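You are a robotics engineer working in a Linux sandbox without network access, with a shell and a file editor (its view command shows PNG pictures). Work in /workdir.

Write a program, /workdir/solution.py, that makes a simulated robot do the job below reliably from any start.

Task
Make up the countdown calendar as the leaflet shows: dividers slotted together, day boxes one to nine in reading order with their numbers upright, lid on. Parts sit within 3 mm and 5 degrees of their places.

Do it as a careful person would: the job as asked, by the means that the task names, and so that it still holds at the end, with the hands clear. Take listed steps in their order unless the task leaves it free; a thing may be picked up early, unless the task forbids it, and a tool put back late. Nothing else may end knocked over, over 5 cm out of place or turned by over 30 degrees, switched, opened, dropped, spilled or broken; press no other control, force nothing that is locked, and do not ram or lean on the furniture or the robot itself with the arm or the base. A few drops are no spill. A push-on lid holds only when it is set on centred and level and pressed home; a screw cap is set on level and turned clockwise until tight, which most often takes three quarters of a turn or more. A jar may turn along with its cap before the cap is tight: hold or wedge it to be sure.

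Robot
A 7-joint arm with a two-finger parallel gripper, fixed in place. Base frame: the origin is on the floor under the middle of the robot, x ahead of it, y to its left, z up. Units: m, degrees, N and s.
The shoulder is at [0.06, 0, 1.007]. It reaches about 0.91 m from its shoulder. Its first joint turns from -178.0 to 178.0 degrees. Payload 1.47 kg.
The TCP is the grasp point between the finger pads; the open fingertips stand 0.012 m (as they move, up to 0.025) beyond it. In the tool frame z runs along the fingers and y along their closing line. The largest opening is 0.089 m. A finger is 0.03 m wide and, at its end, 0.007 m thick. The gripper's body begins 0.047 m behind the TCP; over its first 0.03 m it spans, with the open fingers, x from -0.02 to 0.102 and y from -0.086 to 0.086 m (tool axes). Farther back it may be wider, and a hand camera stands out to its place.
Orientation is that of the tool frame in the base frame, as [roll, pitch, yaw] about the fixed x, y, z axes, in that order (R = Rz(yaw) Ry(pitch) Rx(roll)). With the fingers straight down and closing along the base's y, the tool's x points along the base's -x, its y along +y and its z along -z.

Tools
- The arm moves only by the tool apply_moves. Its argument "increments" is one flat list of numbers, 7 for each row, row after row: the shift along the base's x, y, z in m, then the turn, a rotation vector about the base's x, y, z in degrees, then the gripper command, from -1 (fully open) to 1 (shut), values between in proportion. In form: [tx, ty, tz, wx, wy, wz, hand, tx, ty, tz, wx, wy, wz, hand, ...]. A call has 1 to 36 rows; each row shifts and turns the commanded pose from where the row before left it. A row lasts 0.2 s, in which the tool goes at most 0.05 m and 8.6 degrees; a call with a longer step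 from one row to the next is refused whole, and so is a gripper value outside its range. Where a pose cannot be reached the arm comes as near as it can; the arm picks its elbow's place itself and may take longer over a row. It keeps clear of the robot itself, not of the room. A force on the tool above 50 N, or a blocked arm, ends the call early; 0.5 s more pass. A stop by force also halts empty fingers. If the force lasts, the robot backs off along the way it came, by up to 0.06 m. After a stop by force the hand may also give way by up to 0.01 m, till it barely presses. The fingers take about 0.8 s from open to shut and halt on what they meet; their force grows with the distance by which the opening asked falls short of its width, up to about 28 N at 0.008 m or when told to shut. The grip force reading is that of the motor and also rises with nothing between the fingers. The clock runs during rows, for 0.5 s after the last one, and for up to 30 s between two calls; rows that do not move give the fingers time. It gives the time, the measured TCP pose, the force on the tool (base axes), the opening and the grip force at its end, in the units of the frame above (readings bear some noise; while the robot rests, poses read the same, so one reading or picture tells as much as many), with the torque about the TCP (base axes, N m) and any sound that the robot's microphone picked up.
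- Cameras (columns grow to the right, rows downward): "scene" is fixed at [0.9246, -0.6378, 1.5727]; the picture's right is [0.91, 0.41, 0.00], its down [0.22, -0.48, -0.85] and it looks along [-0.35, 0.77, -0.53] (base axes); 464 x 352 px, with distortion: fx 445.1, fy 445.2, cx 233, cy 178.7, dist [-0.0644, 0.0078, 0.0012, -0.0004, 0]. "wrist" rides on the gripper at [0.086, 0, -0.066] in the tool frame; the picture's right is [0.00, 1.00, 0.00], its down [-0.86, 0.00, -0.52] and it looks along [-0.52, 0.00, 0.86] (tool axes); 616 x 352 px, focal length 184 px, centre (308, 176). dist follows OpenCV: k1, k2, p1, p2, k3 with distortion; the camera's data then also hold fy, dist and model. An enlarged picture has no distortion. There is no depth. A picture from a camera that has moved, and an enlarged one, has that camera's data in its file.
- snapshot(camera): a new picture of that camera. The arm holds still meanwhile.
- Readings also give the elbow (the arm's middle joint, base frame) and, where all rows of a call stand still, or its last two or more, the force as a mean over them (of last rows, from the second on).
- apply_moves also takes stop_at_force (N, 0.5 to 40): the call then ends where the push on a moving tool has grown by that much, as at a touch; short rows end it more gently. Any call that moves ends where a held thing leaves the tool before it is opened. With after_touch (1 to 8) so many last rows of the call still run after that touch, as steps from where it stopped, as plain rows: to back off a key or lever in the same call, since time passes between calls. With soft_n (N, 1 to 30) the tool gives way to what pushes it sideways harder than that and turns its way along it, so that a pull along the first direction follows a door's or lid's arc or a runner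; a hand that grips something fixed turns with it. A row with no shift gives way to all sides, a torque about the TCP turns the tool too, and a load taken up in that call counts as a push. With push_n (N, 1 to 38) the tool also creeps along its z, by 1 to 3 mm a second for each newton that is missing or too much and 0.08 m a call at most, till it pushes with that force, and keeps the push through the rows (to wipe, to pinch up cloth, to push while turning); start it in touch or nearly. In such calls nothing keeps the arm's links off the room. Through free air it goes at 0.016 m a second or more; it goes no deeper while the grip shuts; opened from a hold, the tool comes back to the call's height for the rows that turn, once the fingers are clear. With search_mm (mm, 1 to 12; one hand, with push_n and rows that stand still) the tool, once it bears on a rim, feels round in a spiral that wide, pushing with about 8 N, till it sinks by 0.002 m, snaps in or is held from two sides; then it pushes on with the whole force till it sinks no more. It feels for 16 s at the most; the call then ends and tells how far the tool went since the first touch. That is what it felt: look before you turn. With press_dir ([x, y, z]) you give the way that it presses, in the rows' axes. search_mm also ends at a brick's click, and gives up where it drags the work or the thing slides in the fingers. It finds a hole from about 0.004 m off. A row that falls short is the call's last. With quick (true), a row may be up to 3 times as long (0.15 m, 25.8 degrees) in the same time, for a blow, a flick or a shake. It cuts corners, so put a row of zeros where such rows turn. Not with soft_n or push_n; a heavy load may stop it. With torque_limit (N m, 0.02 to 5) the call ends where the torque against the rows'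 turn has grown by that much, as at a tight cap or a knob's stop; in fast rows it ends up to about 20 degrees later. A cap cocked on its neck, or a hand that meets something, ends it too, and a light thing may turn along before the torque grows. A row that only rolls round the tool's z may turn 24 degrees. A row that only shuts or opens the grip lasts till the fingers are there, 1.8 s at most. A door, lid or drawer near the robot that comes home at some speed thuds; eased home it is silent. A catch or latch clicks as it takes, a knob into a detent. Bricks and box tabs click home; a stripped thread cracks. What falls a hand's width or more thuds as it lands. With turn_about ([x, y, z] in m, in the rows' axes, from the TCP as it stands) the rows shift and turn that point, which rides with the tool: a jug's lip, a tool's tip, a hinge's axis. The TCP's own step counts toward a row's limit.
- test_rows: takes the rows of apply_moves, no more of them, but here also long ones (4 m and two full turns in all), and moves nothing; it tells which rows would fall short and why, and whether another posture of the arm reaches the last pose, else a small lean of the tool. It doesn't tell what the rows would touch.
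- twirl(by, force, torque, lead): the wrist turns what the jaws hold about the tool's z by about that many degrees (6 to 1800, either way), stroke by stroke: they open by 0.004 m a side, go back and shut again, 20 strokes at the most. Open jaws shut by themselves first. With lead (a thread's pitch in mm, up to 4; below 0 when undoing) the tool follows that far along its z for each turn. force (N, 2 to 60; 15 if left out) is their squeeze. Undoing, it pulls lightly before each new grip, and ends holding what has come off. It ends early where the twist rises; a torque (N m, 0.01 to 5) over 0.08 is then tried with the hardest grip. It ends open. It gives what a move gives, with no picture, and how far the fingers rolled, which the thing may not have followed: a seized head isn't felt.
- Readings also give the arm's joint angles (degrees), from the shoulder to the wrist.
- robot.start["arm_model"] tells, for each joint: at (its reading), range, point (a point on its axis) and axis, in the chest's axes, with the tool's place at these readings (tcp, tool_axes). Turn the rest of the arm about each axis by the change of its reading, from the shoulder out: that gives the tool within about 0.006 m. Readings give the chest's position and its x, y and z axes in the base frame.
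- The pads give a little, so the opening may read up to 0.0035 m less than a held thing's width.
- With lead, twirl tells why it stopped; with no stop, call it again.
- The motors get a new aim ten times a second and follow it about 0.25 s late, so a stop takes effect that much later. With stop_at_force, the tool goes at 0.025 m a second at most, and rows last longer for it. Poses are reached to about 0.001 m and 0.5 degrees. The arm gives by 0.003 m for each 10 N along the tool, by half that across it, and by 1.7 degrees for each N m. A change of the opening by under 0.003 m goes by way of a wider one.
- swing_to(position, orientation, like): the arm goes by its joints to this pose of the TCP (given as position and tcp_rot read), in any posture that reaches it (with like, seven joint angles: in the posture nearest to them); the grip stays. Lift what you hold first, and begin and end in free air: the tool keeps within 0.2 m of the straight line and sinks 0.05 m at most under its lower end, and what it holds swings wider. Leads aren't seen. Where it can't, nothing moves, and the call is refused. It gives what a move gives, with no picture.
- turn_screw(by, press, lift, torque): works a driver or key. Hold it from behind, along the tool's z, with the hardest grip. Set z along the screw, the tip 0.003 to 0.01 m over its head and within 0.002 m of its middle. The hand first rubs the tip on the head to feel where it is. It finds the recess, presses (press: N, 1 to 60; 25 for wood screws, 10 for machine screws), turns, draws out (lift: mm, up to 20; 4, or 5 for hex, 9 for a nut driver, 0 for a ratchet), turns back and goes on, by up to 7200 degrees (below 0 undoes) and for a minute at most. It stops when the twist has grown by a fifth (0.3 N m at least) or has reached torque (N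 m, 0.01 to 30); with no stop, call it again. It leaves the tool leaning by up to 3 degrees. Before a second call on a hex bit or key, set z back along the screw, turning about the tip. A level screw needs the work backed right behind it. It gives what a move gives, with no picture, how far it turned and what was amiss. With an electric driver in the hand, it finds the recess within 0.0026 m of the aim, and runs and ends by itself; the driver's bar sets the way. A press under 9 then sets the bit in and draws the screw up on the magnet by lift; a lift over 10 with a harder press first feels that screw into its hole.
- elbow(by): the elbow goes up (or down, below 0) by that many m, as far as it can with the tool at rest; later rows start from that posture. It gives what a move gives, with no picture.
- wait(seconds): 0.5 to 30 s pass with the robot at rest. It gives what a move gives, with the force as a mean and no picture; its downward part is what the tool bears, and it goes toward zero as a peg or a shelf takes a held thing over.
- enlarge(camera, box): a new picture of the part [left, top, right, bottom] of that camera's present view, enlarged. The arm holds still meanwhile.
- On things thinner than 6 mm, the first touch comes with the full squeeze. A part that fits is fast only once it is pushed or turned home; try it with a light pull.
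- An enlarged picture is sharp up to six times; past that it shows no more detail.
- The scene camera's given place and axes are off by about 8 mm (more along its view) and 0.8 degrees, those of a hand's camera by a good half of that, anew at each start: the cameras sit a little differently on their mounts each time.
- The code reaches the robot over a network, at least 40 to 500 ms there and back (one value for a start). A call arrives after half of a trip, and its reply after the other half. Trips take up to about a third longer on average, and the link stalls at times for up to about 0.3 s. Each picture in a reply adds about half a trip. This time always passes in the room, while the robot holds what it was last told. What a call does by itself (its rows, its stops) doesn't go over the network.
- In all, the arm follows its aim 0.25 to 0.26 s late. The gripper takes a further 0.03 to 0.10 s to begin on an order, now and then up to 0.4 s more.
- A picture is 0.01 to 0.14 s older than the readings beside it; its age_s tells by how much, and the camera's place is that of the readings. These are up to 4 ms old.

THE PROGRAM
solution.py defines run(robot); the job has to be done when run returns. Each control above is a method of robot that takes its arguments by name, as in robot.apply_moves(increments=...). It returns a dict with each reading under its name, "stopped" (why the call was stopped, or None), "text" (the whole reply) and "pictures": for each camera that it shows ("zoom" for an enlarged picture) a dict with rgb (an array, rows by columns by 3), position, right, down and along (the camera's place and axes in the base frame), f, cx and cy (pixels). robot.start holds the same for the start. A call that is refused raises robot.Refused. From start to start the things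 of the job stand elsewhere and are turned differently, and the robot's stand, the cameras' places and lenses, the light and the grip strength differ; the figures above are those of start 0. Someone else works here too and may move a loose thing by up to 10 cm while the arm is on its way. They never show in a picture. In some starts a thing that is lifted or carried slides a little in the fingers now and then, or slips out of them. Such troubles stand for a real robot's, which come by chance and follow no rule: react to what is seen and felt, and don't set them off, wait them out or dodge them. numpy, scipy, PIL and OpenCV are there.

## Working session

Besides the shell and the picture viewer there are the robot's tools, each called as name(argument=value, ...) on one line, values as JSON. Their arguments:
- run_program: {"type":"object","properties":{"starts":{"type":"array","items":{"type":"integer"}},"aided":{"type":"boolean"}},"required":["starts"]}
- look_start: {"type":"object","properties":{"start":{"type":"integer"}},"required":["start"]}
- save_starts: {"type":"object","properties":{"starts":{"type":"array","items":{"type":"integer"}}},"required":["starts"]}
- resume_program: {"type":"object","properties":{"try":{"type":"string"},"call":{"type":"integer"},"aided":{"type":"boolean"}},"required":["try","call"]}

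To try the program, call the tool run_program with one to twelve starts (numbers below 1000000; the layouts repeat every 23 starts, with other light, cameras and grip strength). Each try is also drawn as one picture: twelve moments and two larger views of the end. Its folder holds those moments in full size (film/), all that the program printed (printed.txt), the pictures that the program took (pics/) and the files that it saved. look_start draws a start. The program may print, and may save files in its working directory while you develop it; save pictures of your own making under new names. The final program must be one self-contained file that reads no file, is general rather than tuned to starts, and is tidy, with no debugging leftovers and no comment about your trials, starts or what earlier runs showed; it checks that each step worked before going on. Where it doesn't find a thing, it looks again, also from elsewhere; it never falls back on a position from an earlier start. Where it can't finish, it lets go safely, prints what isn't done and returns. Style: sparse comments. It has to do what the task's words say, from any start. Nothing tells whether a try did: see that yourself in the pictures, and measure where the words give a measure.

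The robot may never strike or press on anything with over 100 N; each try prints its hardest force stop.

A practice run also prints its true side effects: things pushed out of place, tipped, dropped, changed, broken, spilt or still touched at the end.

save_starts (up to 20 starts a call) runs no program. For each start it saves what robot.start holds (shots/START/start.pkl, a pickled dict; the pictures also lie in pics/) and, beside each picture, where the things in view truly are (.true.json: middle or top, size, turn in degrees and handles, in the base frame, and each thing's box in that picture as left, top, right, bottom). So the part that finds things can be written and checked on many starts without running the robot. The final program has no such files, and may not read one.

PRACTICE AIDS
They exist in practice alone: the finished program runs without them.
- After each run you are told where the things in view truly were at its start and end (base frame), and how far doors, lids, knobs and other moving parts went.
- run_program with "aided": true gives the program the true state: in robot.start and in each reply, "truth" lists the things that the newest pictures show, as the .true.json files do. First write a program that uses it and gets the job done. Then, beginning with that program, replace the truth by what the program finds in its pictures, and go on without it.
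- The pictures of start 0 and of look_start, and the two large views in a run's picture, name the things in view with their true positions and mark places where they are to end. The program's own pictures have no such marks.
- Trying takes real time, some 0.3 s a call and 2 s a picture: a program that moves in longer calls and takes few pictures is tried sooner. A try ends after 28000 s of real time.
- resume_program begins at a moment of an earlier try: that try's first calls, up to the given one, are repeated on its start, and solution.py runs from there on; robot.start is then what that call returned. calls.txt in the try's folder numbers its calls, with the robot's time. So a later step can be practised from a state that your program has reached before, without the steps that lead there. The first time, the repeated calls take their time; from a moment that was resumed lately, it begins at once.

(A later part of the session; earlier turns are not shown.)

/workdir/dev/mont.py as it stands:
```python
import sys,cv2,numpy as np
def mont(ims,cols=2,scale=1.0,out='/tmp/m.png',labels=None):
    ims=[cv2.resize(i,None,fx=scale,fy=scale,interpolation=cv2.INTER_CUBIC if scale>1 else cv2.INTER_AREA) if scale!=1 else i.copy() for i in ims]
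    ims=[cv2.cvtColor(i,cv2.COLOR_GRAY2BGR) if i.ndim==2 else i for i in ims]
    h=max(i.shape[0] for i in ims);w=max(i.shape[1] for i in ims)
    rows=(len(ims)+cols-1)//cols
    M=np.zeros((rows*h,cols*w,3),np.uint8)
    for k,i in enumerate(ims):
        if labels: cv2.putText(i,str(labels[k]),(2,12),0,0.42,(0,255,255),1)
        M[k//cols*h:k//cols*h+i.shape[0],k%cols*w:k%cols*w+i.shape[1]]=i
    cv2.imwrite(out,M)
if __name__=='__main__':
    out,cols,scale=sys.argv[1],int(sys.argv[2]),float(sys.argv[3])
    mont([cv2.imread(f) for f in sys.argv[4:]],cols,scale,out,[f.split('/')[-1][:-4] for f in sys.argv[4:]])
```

```bash
cd /workdir; cat src/00_core.py src/10_arm.py
```

```text
"""Countdown calendar: slot the dividers into the case, fill it with the day boxes, put the lid on."""
from collections import namedtuple
from contextlib import suppress
from itertools import combinations, cycle, product

import cv2
import numpy as np
from scipy.spatial.transform import Rotation

UP = np.array([0.0, 0.0, 1.0])
DOWN = np.diag([-1.0, 1.0, -1.0])


class Trouble(Exception):
    """The job can't go on."""


class Setback(Exception):
    """A step went wrong in a way that a new look and a new try can mend."""


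def unit(v):
    v = np.asarray(v, float)
    return v / np.maximum(np.linalg.norm(v, axis=-1, keepdims=True), 1e-12)


def turn(rotvec):
    return Rotation.from_rotvec(rotvec, degrees=True).as_matrix()


def rotvec(R):
    return Rotation.from_matrix(R).as_rotvec(degrees=True)


def rz(angle):
    return turn([0, 0, angle])


def wrap(angle, period=360.0):
    return (angle + period / 2) % period - period / 2


def heading(v):
    return np.degrees(np.arctan2(v[1], v[0]))


def flat(v):
    return np.array([v[0], v[1], 0.0])


def slant(axis):
    """The angle between a unit vector and the vertical."""
    return np.degrees(np.arccos(np.clip(axis[2], -1, 1)))


def lean_of(axis):
    """The rotation vector that takes the vertical to this axis."""
    side = np.cross(UP, axis)
    return unit(side) * np.degrees(np.arctan2(np.linalg.norm(side), axis[2]))


class Pose:
    def __init__(self, p=(0, 0, 0), R=np.eye(3)):
        self.p, self.R = np.array(p, float), np.array(R, float)

    def __call__(self, points):
        return np.asarray(points, float) @ self.R.T + self.p

    def __matmul__(self, other):
        return Pose(self(other.p), self.R @ other.R)

    def inv(self):
        return Pose(-self.R.T @ self.p, self.R.T)

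    def moved(self, shift=(0, 0, 0), spin=(0, 0, 0)):
        return Pose(self.p + shift, turn(spin) @ self.R)

    def raised(self, height):
        return Pose(self.p + height * UP, self.R)

    @property
    def tilt(self):
        return slant(self.R[:, 2])

    @property
    def yaw(self):
        return heading((turn(-lean_of(self.R[:, 2])) @ self.R)[:, 0])


def hand_pose(p, yaw, lean=(0, 0, 0)):
    """Fingers down, the camera looking along yaw, then the whole hand leant over."""
    return Pose(p, turn(lean) @ rz(yaw) @ DOWN)


def hand_angles(pose):
    lean = lean_of(-pose.R[:, 2])
    return heading((turn(-lean) @ pose.R @ DOWN)[:, 0]), lean


class View:
    """A picture and the pose of the camera that took it."""

    def __init__(self, picture, tool=None):
        self.rgb = np.asarray(picture["rgb"]).astype(np.float32)
        self.size = np.array(self.rgb.shape[1::-1])
        self.f = np.array([picture["f"], picture.get("fy", picture["f"])])
        self.centre = np.array([picture["cx"], picture["cy"]]) - 0.5
        self.dist = picture.get("dist")
        axes = np.column_stack([picture[k] for k in ("right", "down", "along")])
        self.told = Pose(picture["position"], Rotation.from_matrix(axes).as_matrix())
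        self.cam, self.tool = self.told, tool

    def project(self, points):
        q = (np.asarray(points, float) - self.cam.p) @ self.cam.R
        xy = q[..., :2] / np.maximum(q[..., 2:], 1e-4)
        if self.dist is not None:
            r2 = np.minimum((xy ** 2).sum(-1, keepdims=True), 1.5)
            xy = xy * (1 + self.dist[0] * r2 + self.dist[1] * r2 ** 2)
        return xy * self.f + self.centre

    def inside(self, uv, margin=2):
        return ((uv >= margin) & (uv <= self.size - 1 - margin)).all(-1)

    def sample(self, uv, image=None):
        image = self.rgb if image is None else image
        maps = np.clip(uv, -9, 9999).astype(np.float32).reshape(-1, 2)
        n = len(maps)
        maps = np.vstack([maps, np.zeros((-n % 512 + 512, 2), np.float32)]).reshape(-1, 512, 2)
        out = cv2.remap(image, maps, None, cv2.INTER_LINEAR, borderMode=cv2.BORDER_REPLICATE)
        return out.reshape(-1, *image.shape[2:])[:n].reshape(*uv.shape[:-1], *image.shape[2:])

    def pixel_size(self, point):
        return float((point - self.cam.p) @ self.cam.R[:, 2] / self.f[0])

    def on_plane(self, uv, z):
        uv = np.asarray(uv, float)
        rays = np.concatenate([(uv - self.centre) / self.f, np.ones((*uv.shape[:-1], 1))], -1) @ self.cam.R.T
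        return self.cam.p + rays * ((z - self.cam.p[2]) / rays[..., 2:])


FULL_OPENING = 0.089
SHUT = 1.0


def grip_for(opening):
    return float(np.clip(1 - 2 * opening / FULL_OPENING, -1, 1))


def fingertip(opening):
    """How far the fingertips stand beyond the TCP."""
    return 0.0255 - 0.0135 * (opening / FULL_OPENING) ** 2.2


def hand_blocks(opening):
    """One half of the gripper as blocks in the tool frame: fingertip, finger, linkage and body."""
    half, tip = opening / 2, fingertip(opening)
    return np.array([((-0.015, half, tip - 0.034), (0.015, half + 0.007, tip)),
                     ((-0.015, half, tip - 0.060), (0.015, half + 0.014, tip - 0.018)),
                     ((-0.017, 0.0, -0.08), (0.017, half + 0.028, tip - 0.041)),
                     ((-0.023, 0.0, -0.15), (0.023, 0.088, -0.041))])


def hand_points(opening):
    """Points all over the gripper and its camera, in the tool frame."""
    housings = [((0.0, 0.0, -0.10), (0.104, 0.05, -0.047)), ((-0.055, 0.0, -0.25), (0.055, 0.055, -0.085))]
    points = []
    for (low, high), n in zip([*hand_blocks(opening), *housings], (5, 4, 4, 4, 4, 3)):
        points.append(np.stack(np.meshgrid(*np.linspace(low, high, n).T), -1).reshape(-1, 3))
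    points = np.vstack(points)
    return np.vstack([points, points * [1, -1, 1]])


HAND = hand_points(0.02)


def hidden_by_hand(view, points):
    """Which of these points the fingers or the gripper's body may hide."""
    eye = view.tool.inv()(view.cam.p)
    rays = view.tool.inv()(points) - eye
    rays = np.where(np.abs(rays) < 1e-9, 1e-9, rays)
    hidden = np.zeros(len(rays), bool)
    for block in hand_blocks(view.opening) + np.outer([-1, 1], [0.002, 0.0013, 0.001]):
        for side in (1, -1):
            t = (block * [1, side, 1] - eye)[:, None] / rays
            enter, leave = t.min(0).max(1), t.max(0).min(1)
            hidden |= (enter < leave) & (enter < 1) & (leave > 0)
    return hidden


def step(a, b):
    """The shift and the turn from one pose to another."""
    return np.r_[b.p - a.p, rotvec(b.R @ a.R.T)]


def pairs(items):
    return zip(items, items[1:])


class Arm:
    """Keeps the commanded pose and turns pose goals into rows."""
    UPPER_ARM, FOREARM, FOREARM_SKEW, WRIST_BACK, WRIST_SIDE = 0.2977, 0.3511, 0.2225, 0.247, 0.076
    STRETCH, ROLL_LIMIT = 0.641, 158.0
    FELL_SHORT = "the arm fell short"

    def __init__(self, robot):
        self.robot = robot
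        model = robot.start["arm_model"]
        self.shoulder = np.array(robot.start["chest position"]) + model["point"][1]
        self.take(robot.start)
        self.aim = self.pose
        self.grip = grip_for(self.opening)
        told = View(robot.start["pictures"]["wrist"]).told
        self.told_mount = self.pose.inv() @ told
        self.mount = self.told_mount
        self.wide = robot.start["pictures"]["wrist"]
        self.trespass = lambda pose: 0.0

    def take(self, reading):
        self.reading = reading
        self.pose = Pose(reading["position"], Rotation.from_euler("xyz", reading["tcp_rot"], degrees=True).as_matrix())
        self.opening = reading["opening"]
        self.stopped = reading["stopped"]
        return reading

    def posture(self, pose):
        """With the elbow up: the distance from shoulder to wrist, the wrist's bend and the last joint's angle."""
        z = pose.R[:, 2]
        flange = pose.p - self.WRIST_BACK * z - self.shoulder
        forearm = unit(flat(flange)) - 0.5 * UP
        for _ in range(4):
            side = unit(forearm - (forearm @ z) * z)
            wrist = flange - self.WRIST_SIDE * side
            stretch = np.linalg.norm(wrist)
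            cosine = (self.FOREARM ** 2 + stretch ** 2 - self.UPPER_ARM ** 2) / (2 * self.FOREARM * stretch)
            pitch = np.arcsin(wrist[2] / stretch) - np.arccos(min(cosine, 1)) - self.FOREARM_SKEW
            forearm = unit(flat(wrist)) * np.cos(pitch) + UP * np.sin(pitch)
        return stretch, np.degrees(np.arccos(forearm @ z)), -heading(pose.R.T @ side)

    def roll(self, pose):
        return self.posture(pose)[2]

    @property
    def present_roll(self):
        joint = self.reading["joint angles"][6]
        return joint + wrap(self.roll(self.aim) - joint)

    @property
    def wrist_flipped(self):
        return self.reading["joint angles"][5] < 0

    def reaches(self, pose, roll_limit=ROLL_LIMIT):
        stretch, bend, roll = self.posture(pose)
        return 0.21 <= stretch <= self.STRETCH and bend >= 22 and abs(roll) <= roll_limit

    def outward(self, point):
        return unit(flat(point - self.shoulder))

    def nearest_reached(self, pose):
        shifts = sorted(np.arange(-0.25, 0.1, 0.01), key=abs)
        return next(filter(self.reaches, (pose.moved(shift * self.outward(pose.p)) for shift in shifts)), pose)

    def viewpoint(self, points, eyes, lowest):
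        """A pose within reach and above lowest([pose]) that shows the points from one of the eyes, given with costs."""
        middle = points.mean(0)
        out, now = self.outward(middle), self.present_roll
        options = []
        for roll in range(-150, 151, 30):
            for lean in (-15, 0, 12, 24, 36, 48):
                R = hand_pose(middle, heading(out) - 180 - roll, -lean * np.cross(UP, out)).R
                for cost, eye in eyes:
                    askew = np.degrees(np.arccos(unit(middle - eye) @ R @ unit([-0.25, 0, 1])))
                    cost = cost + 0.4 * askew + 0.3 * abs(lean) + 0.04 * abs(roll - now)
                    options.append((cost, Pose(eye - R @ self.mount.p, R)))
        frame = View(self.wide)
        frame.opening = self.opening
        for _, pose in sorted(options, key=lambda option: option[0]):
            frame.tool, frame.cam = pose, pose @ self.mount
            if pose.p[2] >= lowest([pose]) and self.reaches(pose) and frame.inside(frame.project(points), 4).all():
                if not hidden_by_hand(frame, points).any() and not self.trespass(pose):
                    return pose
        return None

    def path_to(self, goal, speed, spin):
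        """Poses from the aim to the goal, bowed to stay within reach and turning the way that the last joint allows."""
        (yaw, lean), (last_yaw, last_lean) = hand_angles(self.aim), hand_angles(goal)
        start, end = self.aim.p - self.shoulder, goal.p - self.shoulder
        swing = wrap(heading(end) - heading(start))
        rough = swing - (self.roll(goal) - self.present_roll) if abs(self.roll(goal)) < self.ROLL_LIMIT + 10 else 0
        change = rough + wrap(last_yaw - yaw - rough)
        # A lean that is the same at both ends turns with the hand, so that what it holds stays level.
        carry = change if np.linalg.norm(rz(change) @ lean - last_lean) < 6 else swing

        def poses(steps, bulge):
            path = []
            for t in np.arange(steps + 1) / steps:
                p = start + t * (end - start) + bulge * np.sin(np.pi * t) * unit(unit(flat(start)) + unit(flat(end)))
                ahead = wrap(heading(p) - heading(start) - t * swing)
                path.append(hand_pose(self.shoulder + p, yaw + t * change + ahead,
                                      rz(t * carry + ahead) @ (lean + t * (rz(-carry) @ last_lean - lean))))
            return path

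        def faults(bulge):
            return sum(100 * self.trespass(pose) + (not self.reaches(pose, 180)) for pose in poses(12, bulge))

        far = np.linalg.norm(flat(end - start)) > 0.05 or abs(change) > 20
        bulge = min((0, -0.03, 0.03, -0.06, 0.06, -0.1, 0.1, -0.15, 0.15, 0.22, 0.3), key=faults) if far else 0
        longest = np.linalg.norm([step(a, b).reshape(2, 3) for a, b in pairs(poses(12, bulge))], axis=2).max(0)
        rows = 12 * max(longest / [speed, spin])
        return poses(max(int(np.ceil(rows)), 1), bulge)

    def move(self, goal=None, speed=0.045, spin=8.0, grip=None, rest=0, **options):
        """Returns False if the move was stopped or fell short."""
        if grip is not None:
            self.grip = grip
        poses = [self.aim] if goal is None else self.path_to(goal, speed, spin)
        poses += [poses[-1]] * rest
        rows = [[*step(a, b), self.grip] for a, b in pairs(poses)]
        for i in range(0, len(rows), 36):
            self.take(self.robot.apply_moves(increments=np.ravel(rows[i:i + 36]).tolist(), **options))
            self.aim = poses[min(i + 36, len(rows))]
            if not self.stopped and not self.is_at(self.aim, 0.012, 4):
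                self.stopped = self.FELL_SHORT
            if self.stopped:
                self.aim = self.pose
                return False
        return True

    def is_at(self, goal, distance, angle):
        error = step(self.pose, goal)
        return np.linalg.norm(error[:3]) < distance and np.linalg.norm(error[3:]) < angle

    def swing(self, goal):
        """Goes to the goal by the joints, and arrives with the elbow up."""
        like = np.array([heading(goal.p - self.shoulder), 0, 0, 105, 0, 75, self.roll(goal)])
        angles = Rotation.from_matrix(goal.R).as_euler("xyz", degrees=True)
        self.take(self.robot.swing_to(position=goal.p.tolist(), orientation=angles.tolist(), like=like.tolist()))
        self.aim = self.pose

    def raise_elbow(self):
        wrist = self.pose.p - self.WRIST_BACK * self.pose.R[:, 2]
        if abs((self.reading["elbow"] - self.shoulder) @ np.cross(UP, self.outward(wrist))) > 0.07:
            self.take(self.robot.elbow(by=0.3))

    def settle(self, goal, tolerance=0.0007, **options):
        """Goes to the goal, then takes out what the readings show to be left."""
        arrived = self.move(goal, rest=1, **options)
        for _ in range(2):
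            error, askew = self.pose.p - goal.p, rotvec(self.pose.R @ goal.R.T)
            if not arrived or (np.abs(error).max() < tolerance and np.abs(askew).max() < 0.35):
                break
            self.aim = goal.moved(0.75 * error, 0.75 * askew)
            arrived = self.move(goal, rest=1, **options)
        return arrived

    def torque(self):
        return np.mean([self.take(self.robot.wait(seconds=0.5))["ft_torque"] for _ in range(3)], 0)

    def set_grip(self, grip):
        self.move(grip=grip, rest=1)

    def view(self, picture):
        view = View(picture)
        view.tool = Pose(self.pose.p, view.told.R @ self.told_mount.R.T)
        view.cam = view.tool @ self.mount
        view.opening = self.opening
        return view

    def look(self, points=None, margin=6):
        """A picture of the hand camera, enlarged round the points if there are any."""
        if points is not None:
            frame = View(self.wide)
            frame.cam = self.pose @ self.mount
            uv = frame.project(points)
            low, high = np.clip(uv.min(0) - margin, 0, frame.size), np.clip(uv.max(0) + margin, 0, frame.size)
            scale = max(((high - low) / frame.size).max(), 1 / 6)
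            if scale < 0.85:
                half = frame.size * scale / 2
                middle = np.clip((low + high) / 2, half, frame.size - half)
                box = [int(round(x)) for x in (*(middle - half), *(middle + half))]
                return self.view(self.robot.enlarge(camera="wrist", box=box)["pictures"]["zoom"])
        return self.view(self.robot.snapshot(camera="wrist")["pictures"]["wrist"])
```

```bash
cd /workdir; cat src/50_card.py src/52_loose.py; cat dev/x_slip.py dev/ed.py dev/lg.sh dev/build.sh
```

```text
# A divider's frame lies in the middle of its top edge, with x along it. The rack's lies level with the top edges.
CARD_HALF, CARD_THICK, CARD_HEIGHT = 0.077, 0.002, 0.034
CARD_TINTS = {"brown": (0.23, -0.40), "grey": (0.0, 0.03)}
RACK_HALF, RACK_TOP, RACK_RAILS = (0.066, 0.076), 0.040, 0.020
RACK_SLOTS = (-0.06, -0.02, 0.02, 0.06)


def card_paint(kind, white, tolerance=0.16):
    return Paint(white + CARD_TINTS[kind], tolerance)


def slot_blocks(rack, filled):
    """The dividers in these slots of the rack, each as a pose and its half sizes."""
    half = np.array([CARD_HALF, 0.003, RACK_TOP])
    return [(rack @ Pose([0, y, -RACK_TOP]), half) for y, full in zip(RACK_SLOTS, filled) if full]


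def rack_blocks(rack, filled):
    """The rack's base, its rails and its dividers."""
    blocks = [([0, 0, -RACK_TOP], [*RACK_HALF, RACK_TOP - CARD_HEIGHT - 0.003])]
    blocks += [([x, 0, -RACK_TOP], [0.006, RACK_HALF[1], RACK_RAILS]) for x in (-0.06, 0.06)]
    return [(rack @ Pose(middle), np.array(half)) for middle, half in blocks] + slot_blocks(rack, filled)


def ridge_of(image, width):
    """How much each pixel stands out from those this many rows above and below it."""
    image = image.astype(np.float32)
    above, below = (np.linalg.norm(image - shifted(image, 0, s * width), axis=-1) for s in (1, -1))
    return np.minimum(above, below) / np.sqrt(image.mean(-1) + 20)


def spot_rack(view, board, white, avoid):
    """The rack is a patch of bare wood on the green board, crossed by thin bright lines."""
    plan = Plan(board.raised(RACK_RAILS), 0.46, 0.24, 0.002)
    image, valid = plan.of(view)
    bare = np.clip((tint(image) - white)[..., 0] / 0.12 + 1.3, 0, 1)
    valid &= np.abs(avoid.inv()(plan.points)[..., :2]).max(-1) > RIM_OUT + 0.005
    layers = np.dstack([(bare - 0.5) * valid, np.log(image[..., 2] + 10)]).astype(np.float32)
    found = []
    for angle in range(0, 180, 3):
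        both, point = plan.turned(layers, angle)
        wood, light = both[..., 0], both[..., 1]
        inner = cv2.blur(wood, (61, 69))
        sides = [shifted(cv2.blur(wood, (9, 69)), s * 40, 0) for s in (1, -1)]
        ends = [shifted(cv2.blur(wood, (61, 5)), 0, s * 42) for s in (1, -1)]
        lines = cv2.blur(np.clip(2 * light - shifted(light, 0, 3) - shifted(light, 0, -3), -0.3, 1), (65, 1))
        lines = cv2.dilate(lines, np.ones((69, 1), np.uint8))
        value, where = best_pixel(inner - (sum(sides) + np.minimum(*ends)) / 3 + 0.5 * lines)
        found.append((value, angle, point(*where)))
    value, angle, middle = max(found, key=lambda f: f[0])
    return value, Pose(middle, board.R @ rz(wrap(angle, 180))).raised(RACK_TOP - RACK_RAILS)


def fit_rack(view, near, white, expected):
    """The rack's pose from the dividers of the expected kinds in it, and the kind of divider in each slot."""
    found = []
    for frame in (near, near @ Pose(R=rz(90))):
        plan = Plan(frame, 0.11, 0.10, 0.0005)
        image, valid = plan.of(view)
        ridge = np.clip(ridge_of(image, 5) / 3, 0, 1) * valid
        layers = [(ridge * card_paint(kind, white)(image)).astype(np.float32) for kind in expected]
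        for angle in np.arange(-6, 6.1, 0.5):
            turned, (point, *_) = zip(*(plan.turned(layer, angle) for layer in layers))
            lines = np.max([cv2.blur(layer, (309, 1)) for layer in turned], 0)
            comb = sum(shifted(lines, 0, int(y / plan.step)) for y in RACK_SLOTS)
            value, where = best_pixel(comb[150:-150, 180:-180])
            found.append((value, Pose(point(where[0] + 180, where[1] + 150), frame.R @ rz(angle))))
    value, rack = max(found, key=lambda f: f[0])
    kinds = []
    for y in RACK_SLOTS:
        x = np.r_[-0.074:-0.067:8j, 0.067:0.074:8j, -0.02:0.02:8j]
        colours = view.sample(view.project(rack(np.column_stack([x, y + 0 * x, 0 * x]))))
        shares = {kind: np.mean(card_paint(kind, white)(colours)) for kind in CARD_TINTS}
        kind = max(shares, key=shares.get)
        kinds.append(kind if shares[kind] > 0.4 else None)
    return rack, kinds, value


def edge_strip(view, card, x, y):
    """The picture on the plane of a divider's top edge: one row for each y, one column for each x."""
    grid = np.stack([*np.meshgrid(x, y), np.zeros((len(y), len(x)))], -1)
    uv = view.project(card(grid))
    return view.sample(uv), view.inside(uv, 1)


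def card_line(view, card, reach, paint):
    """Marks on the middle line of a divider's top edge."""
    step = 0.00025
    x, y = np.arange(-0.073, 0.073, 0.0005), np.arange(-reach - 0.003, reach + 0.003, step)
    strip, valid = edge_strip(view, card, x, y)
    worth = cv2.blur((np.clip(ridge_of(strip, 9) / 2, 0, 1) * paint(strip) * valid).astype(np.float32), (17, 9))
    worth = worth[12:-12, 4::8]
    model = np.column_stack([x[4::8], np.zeros((worth.shape[1], 2))])
    _, normal = across(view, placed(card, np.hstack([model, np.tile([1, 0, 0], (len(model), 1))])))
    found = card(model + y[12 + worth.argmax(0), None] * [0, 1, 0])
    ok = view.inside(view.project(found)) & ~hidden_by_hand(view, found)
    return Marks(view, model[ok], view.project(found)[ok], normal[ok], np.clip(worth.max(0) / 0.5, 0, 1)[ok])


def card_end(view, card, side, reach, paint):
    """A mark on one end of a divider's top edge."""
    end = np.array([[side * CARD_HALF, 0, 0]])
    ray = card.inv()(view.cam.p) - end[0]
    x = side * (CARD_HALF + np.linalg.norm(ray) / ray[2] * np.arange(-reach - 0.003, reach + 0.003, 0.0001))
    strip, valid = edge_strip(view, card, x, np.array([-0.0027, -0.0022, -0.0003, 0, 0.0003, 0.0022, 0.0027]))
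    middle, beside = strip[2:5].mean(0), strip[[0, 1, 5, 6]].mean(0)
    n = int(np.clip(15000 * view.pixel_size(card(end[0])), 3, 14))
    noise = np.sqrt(middle.mean() + 20)

    def change(values):
        kernel = np.r_[np.ones(n), 0, -np.ones(n)] / n
        return np.linalg.norm([np.convolve(channel, kernel, "same") for channel in values.T], axis=0) / noise

    ridge = np.tanh(np.linalg.norm(middle - beside, axis=1) / noise / 1.5)
    inside = np.convolve(paint(middle) * ridge, np.r_[np.zeros(24), np.ones(21)] / 21, "same") * valid.all(0)
    worth = (np.minimum(change(middle), change(middle - beside)) * inside)[30:-30]
    worth *= np.exp(-0.7 * np.linspace(-1, 1, len(worth)) ** 2)
    uv = view.project(card([[x[30 + worth.argmax()], 0, 0]]))
    normal = unit(view.project(card(end * 1.001)) - view.project(card(end)))
    return Marks(view, end, uv, normal, 8 * np.clip([worth.max() / 0.8], 0, 1) ** 2)


def fit_card(view, card, paint):
    """A divider that stands in the rack, seen from within its own plane."""
    level = 0.01, 0.01, 0.01
    card, _ = fit_pose(lambda pose, reach: [card_line(view, pose, reach, paint)], card,
                       (0.006, 0.003, 0.0015), (0.01, 5, *level, 3), card.R)

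    def match(pose, reach):
        return [card_line(view, pose, 0.0015, paint)] + [card_end(view, pose, side, reach, paint) for side in (1, -1)]

    return fit_pose(match, card, (0.008, 0.003, 0.0015), (5, 1, *level, 1), card.R)


# A loose divider is described by a frame in its middle, with x along it and y across its thickness.
CARD_MIDDLE = Pose(-CARD_HEIGHT / 2 * UP)


def straight_edges(view, paint, near):
    """Long straight edges with the paint on one side: the rays to the two ends of each."""
    found = cv2.createLineSegmentDetector().detect((16 * np.sqrt(view.rgb[..., 0])).astype(np.uint8))[0]
    ends = np.zeros((0, 2, 2)) if found is None else found.reshape(-1, 2, 2)
    ends = ends[np.linalg.norm(ends[:, 1] - ends[:, 0], axis=1) * view.pixel_size(near) > 0.025]
    beside = 2.5 * unit(ends[:, 1] - ends[:, 0])[:, ::-1] * [1, -1]
    points = np.linspace(ends[:, 0], ends[:, 1], 9)
    like = np.maximum(*(paint(view.sample(points + s * beside)).mean(0) for s in (1, -1)))
    return unit(view.on_plane(ends[like > 0.4], near[2] - 0.1) - view.cam.p)


def lines_in_space(views, paint, near):
    """The middles and directions of the lines on which the straight edges of two pictures could lie."""
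    middles, directions = [], []
    sights = [(view.cam.p, straight_edges(view, paint, near)) for view in views]
    for (a, rays_a), (b, rays_b) in combinations(sights, 2):
        rays_a, rays_b = rays_a[:, None], rays_b[None]
        plane_a, plane_b = (unit(np.cross(rays[..., :1, :], rays[..., 1:, :])) for rays in (rays_a, rays_b))
        crossing = np.cross(plane_a, plane_b)
        ends_a = a + rays_a * ((plane_b @ (b - a)) / (rays_a * plane_b).sum(-1))[..., None]
        ends_b = b + rays_b * ((plane_a @ (a - b)) / (rays_b * plane_a).sum(-1))[..., None]
        along_a, along_b = ((ends * unit(crossing)).sum(-1) for ends in (ends_a, ends_b))
        low, high = np.maximum(along_a.min(-1), along_b.min(-1)), np.minimum(along_a.max(-1), along_b.max(-1))
        direction = unit(crossing[..., 0, :])
        middle = ends_a[..., 0, :] + ((low + high) / 2 - along_a[..., 0])[..., None] * direction
        ok = (high - low > 0.02) & (np.linalg.norm(crossing[..., 0, :], axis=-1) > 0.1)
        ok &= (np.abs(middle - near) < [0.17, 0.17, 0.09]).all(-1)
        middles.append(middle[ok])
        directions.append(direction[ok])
    return np.vstack(middles), np.vstack(directions)


def lines_over(seat):
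    """The lines on which the top edge of a divider could lie that is stuck in the grooves over this seat."""
    height, angle = (np.ravel(g)[:, None] for g in np.meshgrid(np.arange(0, 0.05, 0.001), np.radians(range(-30, 31))))
    return seat.p + height * UP, np.cos(angle) * seat.R[:, 0] + np.sin(angle) * UP


def in_the_open(case, points):
    """Which of these points are neither under the table top nor in the case's floor or walls."""
    x, y, z = np.moveaxis(case.inv()(points), -1, 0)
    out = np.maximum(np.abs(x), np.abs(y))
    return z + 0.004 > np.select([out < RIM_IN + 0.002, out < RIM_OUT], [-CASE_DEPTH, 0], -CASE_HEIGHT - BOARD_THICK)


def card_judge(views, paint, case):
    """A function that rates many plates at once: sharp edges all round, even paint within, and room to lie in."""
    layers = []
    for view in views:
        image = cv2.GaussianBlur(np.sqrt(view.rgb + 10), (0, 0), 1)
        dx, dy = (cv2.Sobel(image, -1, *order) / 8 for order in ((1, 0), (0, 1)))
        layers.append(np.dstack([(dx * dx).sum(-1), (dx * dy).sum(-1), (dy * dy).sum(-1), paint(view.rgb)]))

    def judge(middles, along, up, reach, with_ends):
        def at(x, z):
            return middles[:, None] + x[:, None] * along[:, None] + z[:, None] * up[:, None]

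        x, z = (np.ravel(g) for g in np.meshgrid(np.linspace(-reach, reach, 12), [-CARD_HEIGHT / 2, CARD_HEIGHT / 2]))
        sides = [(at(x, z), along)]
        if with_ends:
            sides.append((at(np.repeat([-CARD_HALF, CARD_HALF], 4), np.tile(np.linspace(-0.012, 0.012, 4), 2)), up))
        total = 0.0
        for view, layer in zip(views, layers):
            xx, _, yy, like = view.sample(view.project(at(x, 0.4 * z)), layer).T
            facing = np.abs((np.cross(along, up) * unit(view.cam.p - middles)).sum(1))
            even = (like / (1 + (xx + yy) / 0.02 * np.minimum(facing / 0.6, 1) ** 4)).mean(0)
            for (points, way), weight in zip(sides, (1, 0.5)):
                uv = view.project(points)
                u, v = unit(view.project(points + 1e-3 * way[:, None]) - uv).T
                xx, xy, yy, _ = view.sample(uv, layer).T
                sharp = np.sqrt(np.maximum(xx * v * v - 2 * xy * u * v + yy * u * u, 0))
                skew = np.sqrt(np.maximum(xx * u * u + 2 * xy * u * v + yy * v * v, 0))
                total = total + weight * even * (np.tanh((sharp - 2 * skew).clip(0) / 0.3) * view.inside(uv).T).mean(0)
        return total / len(views) * in_the_open(case, at(x, z)).mean(1) ** 2

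    return judge


def plate_marks(view, plate, reach, paint):
    eye = plate.inv()(view.cam.p)
    rim = np.array([[-1, 0, -1], [1, 0, -1], [1, 0, 1], [-1, 0, 1]]) * [CARD_HALF, 0, CARD_HEIGHT / 2]
    rim = rim[::-1] if eye[1] > 0 else rim
    model = np.vstack([line(rim[i - 1], rim[i], 0.004 if i % 2 else 0.0015)[1:-1] for i in range(4)])
    outward = np.cross(model[:, 3:], [0, np.sign(eye[1]), 0])
    model[:, 1] = -np.sign(eye[1] * ((eye - model[:, :3]) * outward).sum(1)) * CARD_THICK / 2
    edges = placed(plate, model)
    uv, normal = across(view, edges)
    pixels = max(reach / view.pixel_size(plate.p), 1.2)
    steps, profile = profiles(view, uv, normal, pixels + 3)
    contrast = np.linalg.norm(slope(profile), axis=-1) / np.sqrt(profile.mean(-1) + 20)
    like = np.pad(paint(profile), ((0, 0), (0, 4)), mode="edge")[:, 4:]
    offset, height = peaks(steps, np.sqrt(contrast), pixels, like)
    ok = view.inside(uv, 3) & ~hidden_by_hand(view, edges[:, :3])
    return Marks(view, model[ok, :3], (uv + offset[:, None] * normal)[ok], normal[ok], np.clip(height[ok] / 0.6, 0, 1))


def slot_signs(views, plate):
    """How plainly two slots cut into the plate's upper edge. Views count by how squarely they face it."""
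    x, z = np.meshgrid([-PITCH / 2, PITCH / 2], np.linspace(0.004, 0.012, 5))
    signs = []
    for view in views:
        left, *middle, right = (view.sample(view.project(plate(np.stack([x + dx, 0 * x, z], -1))))
                                for dx in (-0.005, -0.001, 0, 0.001, 0.005))
        apart = np.max([np.minimum(*(np.linalg.norm(m - side, axis=-1) for side in (left, right))) for m in middle], 0)
        signs.append(np.tanh(apart / np.sqrt(left.mean(-1) + 20) / 2).mean(0))
    facing = [1e-6 + (unit(view.cam.p - plate.p) @ plate.R[:, 1]) ** 2 for view in views]
    return float(np.average(signs, 0, facing).min())


def fit_loose_card(views, card, kind, white):
    """The pose of a divider in any attitude, and the support that it has. The slots tell its top from its bottom."""
    paint = card_paint(kind, white, 0.22)
    plate, support = fit_pose(lambda pose, reach: [plate_marks(view, pose, reach, paint) for view in views],
                              card @ CARD_MIDDLE, (0.003, 0.002, 0.0012, 0.001), (3, 3, 3, 3, 3, 3))
    over = Pose(R=turn([180, 0, 0]))
    # Dividers that cross a lower edge look like slots too.
    slots, plate = max(((slot_signs(views, pose), pose) for pose in (plate, plate @ over)),
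                       key=lambda f: f[0] * (1 + 0.25 * f[1].R[2, 2]))
    return (plate @ over if kind == "grey" else plate) @ CARD_MIDDLE.inv(), support * (0.6 + 0.4 * slots)


def plates_on_lines(judge, middles, along, rolls):
    """The likeliest plates that have a long edge on one of the lines and are rolled about it by one of the angles."""
    level = unit(np.cross(along, UP))
    angles = np.radians(rolls)[:, None, None]
    ups = np.cos(angles) * level + np.sin(angles) * np.cross(along, level)
    scores = np.array([judge(middles + CARD_HEIGHT / 2 * up, along, up, 0.03, False) for up in ups])
    best = np.argsort(-scores.max(0))[:60]
    along, up = along[best], ups[scores.argmax(0)[best], best]
    middles = middles[best] + CARD_HEIGHT / 2 * up + np.arange(-0.066, 0.067, 0.0015)[:, None, None] * along
    scores = np.array([judge(middle, along, up, 0.071, True) for middle in middles])
    plates = []
    for i in np.argsort(-scores.max(0)):
        plate = Pose(middles[scores[:, i].argmax(), i], np.column_stack([along[i], np.cross(up[i], along[i]), up[i]]))
        if all(np.linalg.norm(plate.p - other.p) > 0.004 for other in plates):
            plates.append(plate)
    return plates[:5]


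def find_loose_cards(views, kind, white, near, case, seat):
    """Dividers in any attitude near a point, from pictures taken from several sides; the surest first."""
    paint = card_paint(kind, white, 0.22)
    judge = card_judge(views, paint, case)
    middles, along = lines_in_space(views, paint, near)
    sectors = [(-25, 25), (25, 155), (155, 205), (205, 335)] if len(middles) else []
    plates = [plate for sector in sectors for plate in plates_on_lines(judge, middles, along, np.arange(*sector, 4))]
    if np.linalg.norm(flat(seat.p - near)) < 0.06:
        plates += plates_on_lines(judge, *lines_over(seat), [90])
    found = [fit_loose_card(views, plate @ CARD_MIDDLE.inv(), kind, white) for plate in plates]
    return [card for card, support in sorted(found, key=lambda f: -f[1]) if support > 0.5]


_LEFT=[None,0.0]; _DONE=set()
_ga=_Spy.__getattr__
def _ga2(s,n):
    g=_ga(s,n)
    if n!='apply_moves': return g
    def h(**k):
        job=_JOB[0]
        if _LEFT[0] is None or job.held is None: return g(**k)
        rows=np.reshape(k['increments'],(-1,7)).copy()
        if len(rows)<=_LEFT[0]:
            _LEFT[0]-=len(rows); return g(**k)
        i=_LEFT[0]; _LEFT[0]=None
        rows=np.vstack([rows[:i+3],np.zeros((2,7))])[-36:]; rows[i:,6]=grip_for(job.grasp.width+0.006)
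        r=g(increments=rows.ravel().tolist())
        _log('   DROP',_CTX[-1],'hand at',job.case.inv()(np.array(r['position'])))
        r=dict(g(increments=[0,0,0,0,0,0,1]*3)); r['stopped']='the held thing left the tool'
        return r
    return h
_Spy.__getattr__=_ga2
def _mk(self):
    rng=np.random.default_rng(int(abs(self.robot.start['position'][0])*1e4)+_SEED)
    parts=_parts(self); self.undone=list(parts)
    for part in parts:
        _LEFT[0]=_when(part,rng); self.tries_left=7
        try: ok=self.install(part)
        except Trouble as e: ok=False; _log('XX FAILED',part.name,e)
        print('=>',part.name,ok)
        if not ok: return
        self.undone.remove(part)
Job.make_up=_mk
_SEED=1
def _parts(job): return [Divider(job,kind,side) for kind in ('brown','grey') for side in (1,-1)]
def _when(part,rng): return int(rng.integers(4,27))
def sub(f,a,b):
    s=open(f).read()
    if s.count(a)!=1: print('!!! MISS',f,s.count(a),a[:70]); return
    open(f,'w').write(s.replace(a,b))
def cut(f,a,b,new):
    s=open(f).read()
    if a not in s or b not in s[s.index(a):]: print('!!! MISS',f,a[:50],b[:50]); return
    i=s.index(a); j=s.index(b,i); open(f,'w').write(s[:i]+new+s[j:])
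A,E,K,B,C,L,D,P,J=['/workdir/src/%s.py'%n for n in '10_arm 20_edges 30_case 40_box 50_card 52_loose 55_lid 60_parts 70_job'.split()]
CORE='/workdir/src/00_core.py'
# lg.sh run part-regex : log sections, without repeats
awk -v pat="$2" '/^==/{on=($0~pat)} on' runs/$1/log.txt | grep -v -e 'RAISED Setback(.no ' -e 'look_over' | awk '!(/find_rack/ && seen[$NF $(NF-1) $(NF-2) $(NF-3)]++)' | sed 's/P(/(/; s/^ *//' | cut -c1-${3:-130}
cd /workdir; cat src/*.py dev/harness.py $1 > solution.py; python3 -c "import ast;ast.parse(open('/workdir/solution.py').read())"
```

```bash
cd /workdir; grep -n -B3 -A1 "fell short" runs/044_start69/log.txt | cut -c1-220 | head -40; echo; grep -n -B3 -A1 "fell short" runs/044_start70/log.txt | cut -c1-220 | head -40; cat dev/t_search.py
```

```text
83-   DROP sight hand at [-214.1 65.8 59.5]
84-   sight RAISED Setback('a grey divider slipped out of the fingers') 
85-   !! short 315 attempt/locate P(321.5 654.7 922.0 y-45.6 t0.1) P(322.8 656.3 958.4 y-45.7 t0.4) (64.7 65.3 16.6 24 -15 91.5 -63)
86:   locate RAISED Setback('a move was stopped: the arm fell short') 
87-   !! short 316 attempt/locate P(321.0 653.3 930.5 y-45.6 t0.4) P(321.5 654.7 958.4 y-45.6 t0.1) (65.5 66.7 15.8 19.7 -14.3 93.9 -63.7)
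88:   locate RAISED Setback('a move was stopped: the arm fell short') 
89-   !! short 317 attempt/locate P(320.8 651.2 937.6 y-45.6 t0.4) P(321.0 653.3 958.5 y-45.6 t0.4) (65.3 62.1 11.4 26.8 -9.9 91.1 -63.9)
90:   locate RAISED Setback('a move was stopped: the arm fell short') 
91-   !! short 319 attempt/locate P(414.1 432.2 954.1 y-128.5 t11.7) P(415.6 435.0 966.3 y-128.7 t12.0) (50.7 9.5 -0.1 111 0.3 47.7 -1.1)

24-   DROP sight hand at [-206.1 102.2 58.3]
25-   sight RAISED Setback('a brown divider slipped out of the fingers') 
26-   !! short 82 attempt/locate P(319.4 707.6 931.2 y-44.5 t20.1) P(319.2 709.3 960.6 y-44.5 t20.2) (54.4 68.4 45.2 27.6 -25.6 78.5 -63.3)
27:   locate RAISED Setback('a move was stopped: the arm fell short') 
28-   !! short 83 attempt/locate P(319.5 706.6 938.3 y-44.6 t20.2) P(319.4 707.6 960.6 y-44.5 t20.1) (55.1 68.5 45 25.6 -25.4 79.9 -63.6)
29:   locate RAISED Setback('a move was stopped: the arm fell short') 
30-   !! short 84 attempt/locate P(318.6 706.0 944.5 y-44.6 t20.4) P(319.5 706.6 960.6 y-44.6 t20.2) (56.2 68.9 44.4 23.2 -24.9 81.2 -63.9)
31:   locate RAISED Setback('a move was stopped: the arm fell short') 
32-    measure ERR [0.3 -0.3 -1.4] yaw -0.3 tilt 0.4/0 moved [0.1 -0.6 5.5] sup 0.89 V28
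import sys,re; sys.path.insert(0,'/workdir/dev')
from lib import *
for run in sorted(glob.glob('runs/%s*'%sys.argv[1]))[int(sys.argv[2])::2]:
    V=views(run); i=0; line_=[]
    while i<len(V)-2:
        g=V[i:i+3]
        if not all(v.tag.endswith('search') for v in g): i+=1; continue
        i+=3
        kind='grey' if 'grey' in g[-1].info['part'] else 'brown'; white=g[-1].info['white']; case=Pose(*g[-1].info['case'])
        T=[t for v in g for t in v.truth if t['name']=='divider']
        near=np.mean([v.on_plane(np.array([v.size/2]),0.788)[0] for v in g],0)+0.02*UP
        n=sum(int(k)<i for k in re.findall(r'== .* view (\d+)',open(run+'/log.txt').read()))
        seat=case@Pose(R=rz(0 if kind=='brown' else 90))@Pose([0,(1 if n%2 else -1)*PITCH/2,CARD_HEIGHT-CASE_DEPTH])
        if np.linalg.norm(flat(seat.p-near))>0.06: continue
        cards=find_loose_cards(g,kind,white,near,case,seat)
        errs=[min(np.linalg.norm(t['centre']-c(CARD_MIDDLE.p)) for t in T) for c in cards[:3]]
        s='%d:'%(i-1)+(''.join('+' if e<0.005 else 'x' for e in errs) or '-')
        m=[v for v in V[i:i+3] if v.tag.endswith('measure')]
        good=[c for c,e in zip(cards,errs) if e<0.005 and len(m)>1 and m[0].inside(m[0].project(c(Divider.shape))).all()]
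        if good:
            fits=[fit_loose_card(m,good[0]@Pose([x,0,0]),kind,white) for x in (0,.004,-.004,.008,-.008)]
            e=lambda c:1e3*min(np.linalg.norm(t['centre']-c(CARD_MIDDLE.p)) for t in T)
            s+='(%.1f %.1f)'%(e(fits[0][0]),e(max(fits,key=lambda f:f[1])[0]))
        line_.append(s)
    print(run[5:],' '.join(line_),flush=True)
```

```bash
cd /workdir; cat dev/harness.py | cut -c1-200; cat dev/lib.py; nproc; diff <(cat src/*.py) dev/backup/solution_034.py | grep -c '^[<>]'
```

```text
import pickle,time,traceback
_DATA=[];_OUT=None;_CTX=['start'];_JOB=[None];_TRUTH=[None]
def _f(x):
    if isinstance(x,Pose): return 'P(%.1f %.1f %.1f y%.1f t%.1f)'%(*x.p*1e3,x.yaw if x.R[2,2]>0 else hand_angles(x)[0],min(x.tilt,180-x.tilt))
    if isinstance(x,np.ndarray): return '['+' '.join('%.1f'%v for v in x.ravel()[:8]*1e3)+']'
    if isinstance(x,(float,np.floating)): return '%.3g'%x
    if isinstance(x,(tuple,list)): return '('+' '.join(_f(v) for v in x)+')'
    if isinstance(x,View): return 'V%d'%getattr(x,'n',-1)
    if isinstance(x,Part): return x.name
    return str(x)
def _log(*a): print(*[_f(x) for x in a],file=_OUT,flush=True)
def _near(p,name):
    T=[t for t in (_TRUTH[0] or []) if t['name'].split()[-1]==name]
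    if not T: return None
    return min(T,key=lambda t:np.linalg.norm(np.array(t['centre'])-p))
def _vs(part,pose):
    if pose is None or not _TRUTH[0]: return ''
    name,dz,per={'Divider':('divider',-.017,180),'DayBox':('box',-.0098,360),'Lid':('lid',.0095,90)}[type(part).__name__]
    c=pose([0,0,dz]); t=_near(c,name)
    return 'no truth' if t is None else 'ERR %s yaw %.1f tilt %.1f/%s'%(_f(c-np.array(t['centre'])),wrap(pose.yaw-t['yaw'],per),pose.tilt,t['tilt'])
def _wrap(cls,name,show=None):
    f=getattr(cls,name)
    def g(self,*a,**k):
        _CTX.append(name); t0=time.process_time()
        try: r=f(self,*a,**k)
        except Exception as e:
            if not getattr(e,'seen',0): _log(' '*len(_CTX)+name,'RAISED',repr(e)[:200],'' if isinstance(e,(Setback,Trouble)) else traceback.format_exc()); e.seen=1
            raise
        finally: _CTX.pop()
        if show:
            s=show(self,r,*a)
            if s is not None: _log(' '*len(_CTX)+name,*s,*(['cpu%.0f'%(time.process_time()-t0)] if time.process_time()-t0>8 else []))
        return r
    setattr(cls,name,g)
class _Spy:
    def __init__(s,r): s._r=r; s.start=r.start; s.n=0; s.Refused=r.Refused
    def __getattr__(s,n):
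        f=getattr(s._r,n)
        def g(**k):
            r=f(**k); s.n+=1
            if r.get('truth') is not None and n in('snapshot','enlarge'): _TRUTH[0]=r['truth']
            st=r.get('stopped')
            if st and 'changed by as much' not in st: _log('   !!',s.n,st[:200],'open',r.get('opening'))
            for line in r['text'].split('\n'):
                if any(w in line for w in('sound','heard','click','thud','crack')): _log('   ~~',s.n,line[:150])
            return r
        return g
_look=Arm.look
def _look2(self,*a,**k):
    v=_look(self,*a,**k); v.n=len(_DATA); j=_JOB[0]
    ok,buf=cv2.imencode('.png',v.rgb.astype(np.uint8))
    _DATA.append(dict(tag='/'.join(_CTX[1:]),png=buf,f=v.f[0],cx=v.centre[0]+.5,cy=v.centre[1]+.5,position=v.told.p,right=v.told.R[:,0],down=v.told.R[:,1],along=v.told.R[:,2],cam=(v.cam.p,v.cam.R),tru
        info=dict(call=self.robot.n,part=_PART[0],white=j.white,case=j.case and (j.case.p,j.case.R),board=j.board and (j.board.p,j.board.R),held=j.held and (j.held.p,j.held.R))))
    return v
Arm.look=_look2
_PART=[None];_GO_ON=True
_inst=Job.install
def _inst2(self,part,*a):
    _PART[0]=part.name; _log('==',part.name,'call',self.robot.n,'view',len(_DATA),'t',self.arm.reading['clock'])
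    r=_inst(self,part,*a)
    if not r: _log('XX FAILED',part.name)
    return r
Job.install=_inst2
_SUP=[]
_fp=fit_pose
def fit_pose(*a,**k):
    r=_fp(*a,**k); _SUP.append(r[1]); return r
def _sup(n): return 'sup '+' '.join('%.2f'%s for s in _SUP[-n:])+' V%d'%(len(_DATA)-1)
_ls=label_share
def label_share(*a):
    r=_ls(*a); _log('  label',r); return r
_wrap(Job,'calibrate',lambda s,r:(s.case,'mount',s.arm.mount.p,'white',s.white,'board',s.board))
_wrap(Job,'find_label',lambda s,r:(s.case,))
_wrap(Job,'find_case',lambda s,r:(s.case,))
_wrap(Job,'look_over',lambda s,r:('V%d'%(len(_DATA)-1),))
_wrap(Job,'find_rack',lambda s,r,e:(r,''.join((k or '-')[0] for k in s.racked)))
_wrap(Divider,'measure',lambda s,r,g:(_vs(s,r),'moved',r and (r@CARD_MIDDLE).p-(g@CARD_MIDDLE).p,_sup(1)))
_wrap(Divider,'search',lambda s,r,*g:None if r else ('nothing','V%d'%(len(_DATA)-1)))
_wrap(Job,'choose_grasp',lambda s,r,part,pose:('none',) if r is None else (r.cost,r.tool,r.width*1e3,*(['tumbled slant %.0f roll %.0f'%(slant(-(pose@r.tool).R[:,2]),s.arm.roll(pose@r.tool))] if part.t
_wrap(Divider,'fell_home',lambda s,r,f:(r,))
_wrap(Job,'attempt')
_wrap(Job,'pick',lambda s,r,*a:(s.held.inv(),'open',s.arm.opening*1e3))
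_wrap(Job,'sight');_wrap(Job,'make_up');_wrap(Job,'prepare')
_wrap(Lid,'level_lid',lambda s,r,n:None if r else ('none',_sup(2)))
_wrap(Lid,'any_lid',lambda s,r,n:(r,_vs(s,r),s.tumbled,_sup(1)))
_wrap(Job,'nudge',lambda s,r,b:(s.case.inv()(b.mean(0)),s.case.inv()@s.arm.pose))
_wrap(Job,'put_aside',lambda s,r:('done',s.case.inv()@s.part.parked,'slant %.0f'%slant(-s.arm.aim.R[:,2]),'j7',s.arm.reading['joint angles'][6],'model',s.arm.roll(s.arm.aim)))
_wrap(Part,'caught_side',lambda s,r,*a:(r/1e3,))
_wrap(Job,'lower',lambda s,r,goal,*a:None if r is None or s.held is None else ('bears: part',s.case.inv()@s.arm.pose@s.held,'F',r/1e3))
_wrap(Job,'lies_flush',lambda s,r,top,*a:(r,'%.1f'%((s.arm.aim.p[2]-0.02-fingertip(0)-top.p[2])*1e3)))
_wrap(Job,'unwind',lambda s,r,*a:('UNWOUND',s.arm.reading['joint angles']))
_wrap(Part,'thread',lambda s,r,seat:('in' if r is None else 'CAUGHT','off seat',(s.job.case@seat).inv()@s.arm.pose@s.job.held))
_wrap(Lid,'insert',lambda s,r,seat:('in' if r else 'CAUGHT','off seat',(s.job.case@seat).inv()@s.arm.pose@s.job.held))
_wrap(DayBox,'in_hand',lambda s,r,held,*a:(None,_sup(1)) if r is None else ('change',r.p-held.p,rotvec(r.R@held.R.T)/1e3,_vs(s,s.arm.pose@r),_sup(2)))
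_mv=Arm.move
def _mv2(self,*a,**k):
    r=_mv(self,*a,**k)
    if self.stopped==self.FELL_SHORT: _log('   !! short',self.robot.n,'/'.join(_CTX[1:]),self.pose,a[0] if a else None,self.reading['joint angles'])
    return r
Arm.move=_mv2
for _c in (Divider,DayBox,Lid):
    _wrap(_c,'locate',lambda s,r:(r,_vs(s,r),_sup(1)))
    _wrap(_c,'confirm',lambda s,r,p:(r,_vs(s,r),_sup(2)))
    _wrap(_c,'seated',lambda s,r,seat:(r,_vs(s,seat),_sup(1)))
_init=Job.__init__
def _init2(self,robot): _JOB[0]=self; _init(self,robot)
Job.__init__=_init2
_run=run
def run(robot):
    global _OUT
    _OUT=open('log.txt','w'); t0=time.time()
    try: _run(_Spy(robot))
    except Exception: _log(traceback.format_exc()); raise
    finally:
        _log('END calls',_JOB[0].robot.n,'views',len(_DATA),'cpu',time.process_time())
        pickle.dump(_DATA,open('views.pkl','wb'))
import glob,pickle,sys,json,os
sys.path.insert(0,'/workdir/dev')
from mont import mont
for _f in sorted(glob.glob('/workdir/src/*.py')): exec(compile(open(_f).read(),_f,'exec'))
np.set_printoptions(precision=2,suppress=True,linewidth=200)
def unpack(d,mount=None):
    if 'png' in d: d['rgb']=cv2.imdecode(d['png'],1)
    v=View(d)
    if d.get('tool') is not None:
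        v.tool=Pose(*d['tool']); v.opening=d['opening']
        if mount is not None: v.cam=v.tool@mount
        elif 'cam' in d: v.cam=Pose(*d['cam'])
    return v
def bgr(v): return np.ascontiguousarray(np.clip(v.rgb if hasattr(v,'rgb') else v,0,255).astype(np.uint8)[...,::-1])
def draw(im,uv,col=(0,0,255),s=1):
    for p in np.reshape(uv,(-1,2)):
        if np.all(np.abs(p)<5000): cv2.circle(im,(int(round((p[0]+.5)*s-.5)),int(round((p[1]+.5)*s-.5))),0 if s==1 else 1,col,-1)
    return im
def dataset(run):
    D=pickle.load(open(run+'/data.pkl','rb'));c=pickle.load(open(run+'/cal.pkl','rb'))
    M=Pose(*c['M']);V=[]
    for d in D['views']:
        v=unpack(d,M);v.tag=d['tag'];v.at=d.get('at');v.truth=d.get('truth');V.append(v)
    return V,D['truth'],Pose(*c['C']),c['white'],Pose(*c['board'])
def views(run):
    V=[]
    for d in pickle.load(open(run+'/views.pkl','rb')):
        v=unpack(d); v.tag=d['tag']; v.truth=d.get('truth'); v.info=d.get('info'); V.append(v)
    return V
2
107
```

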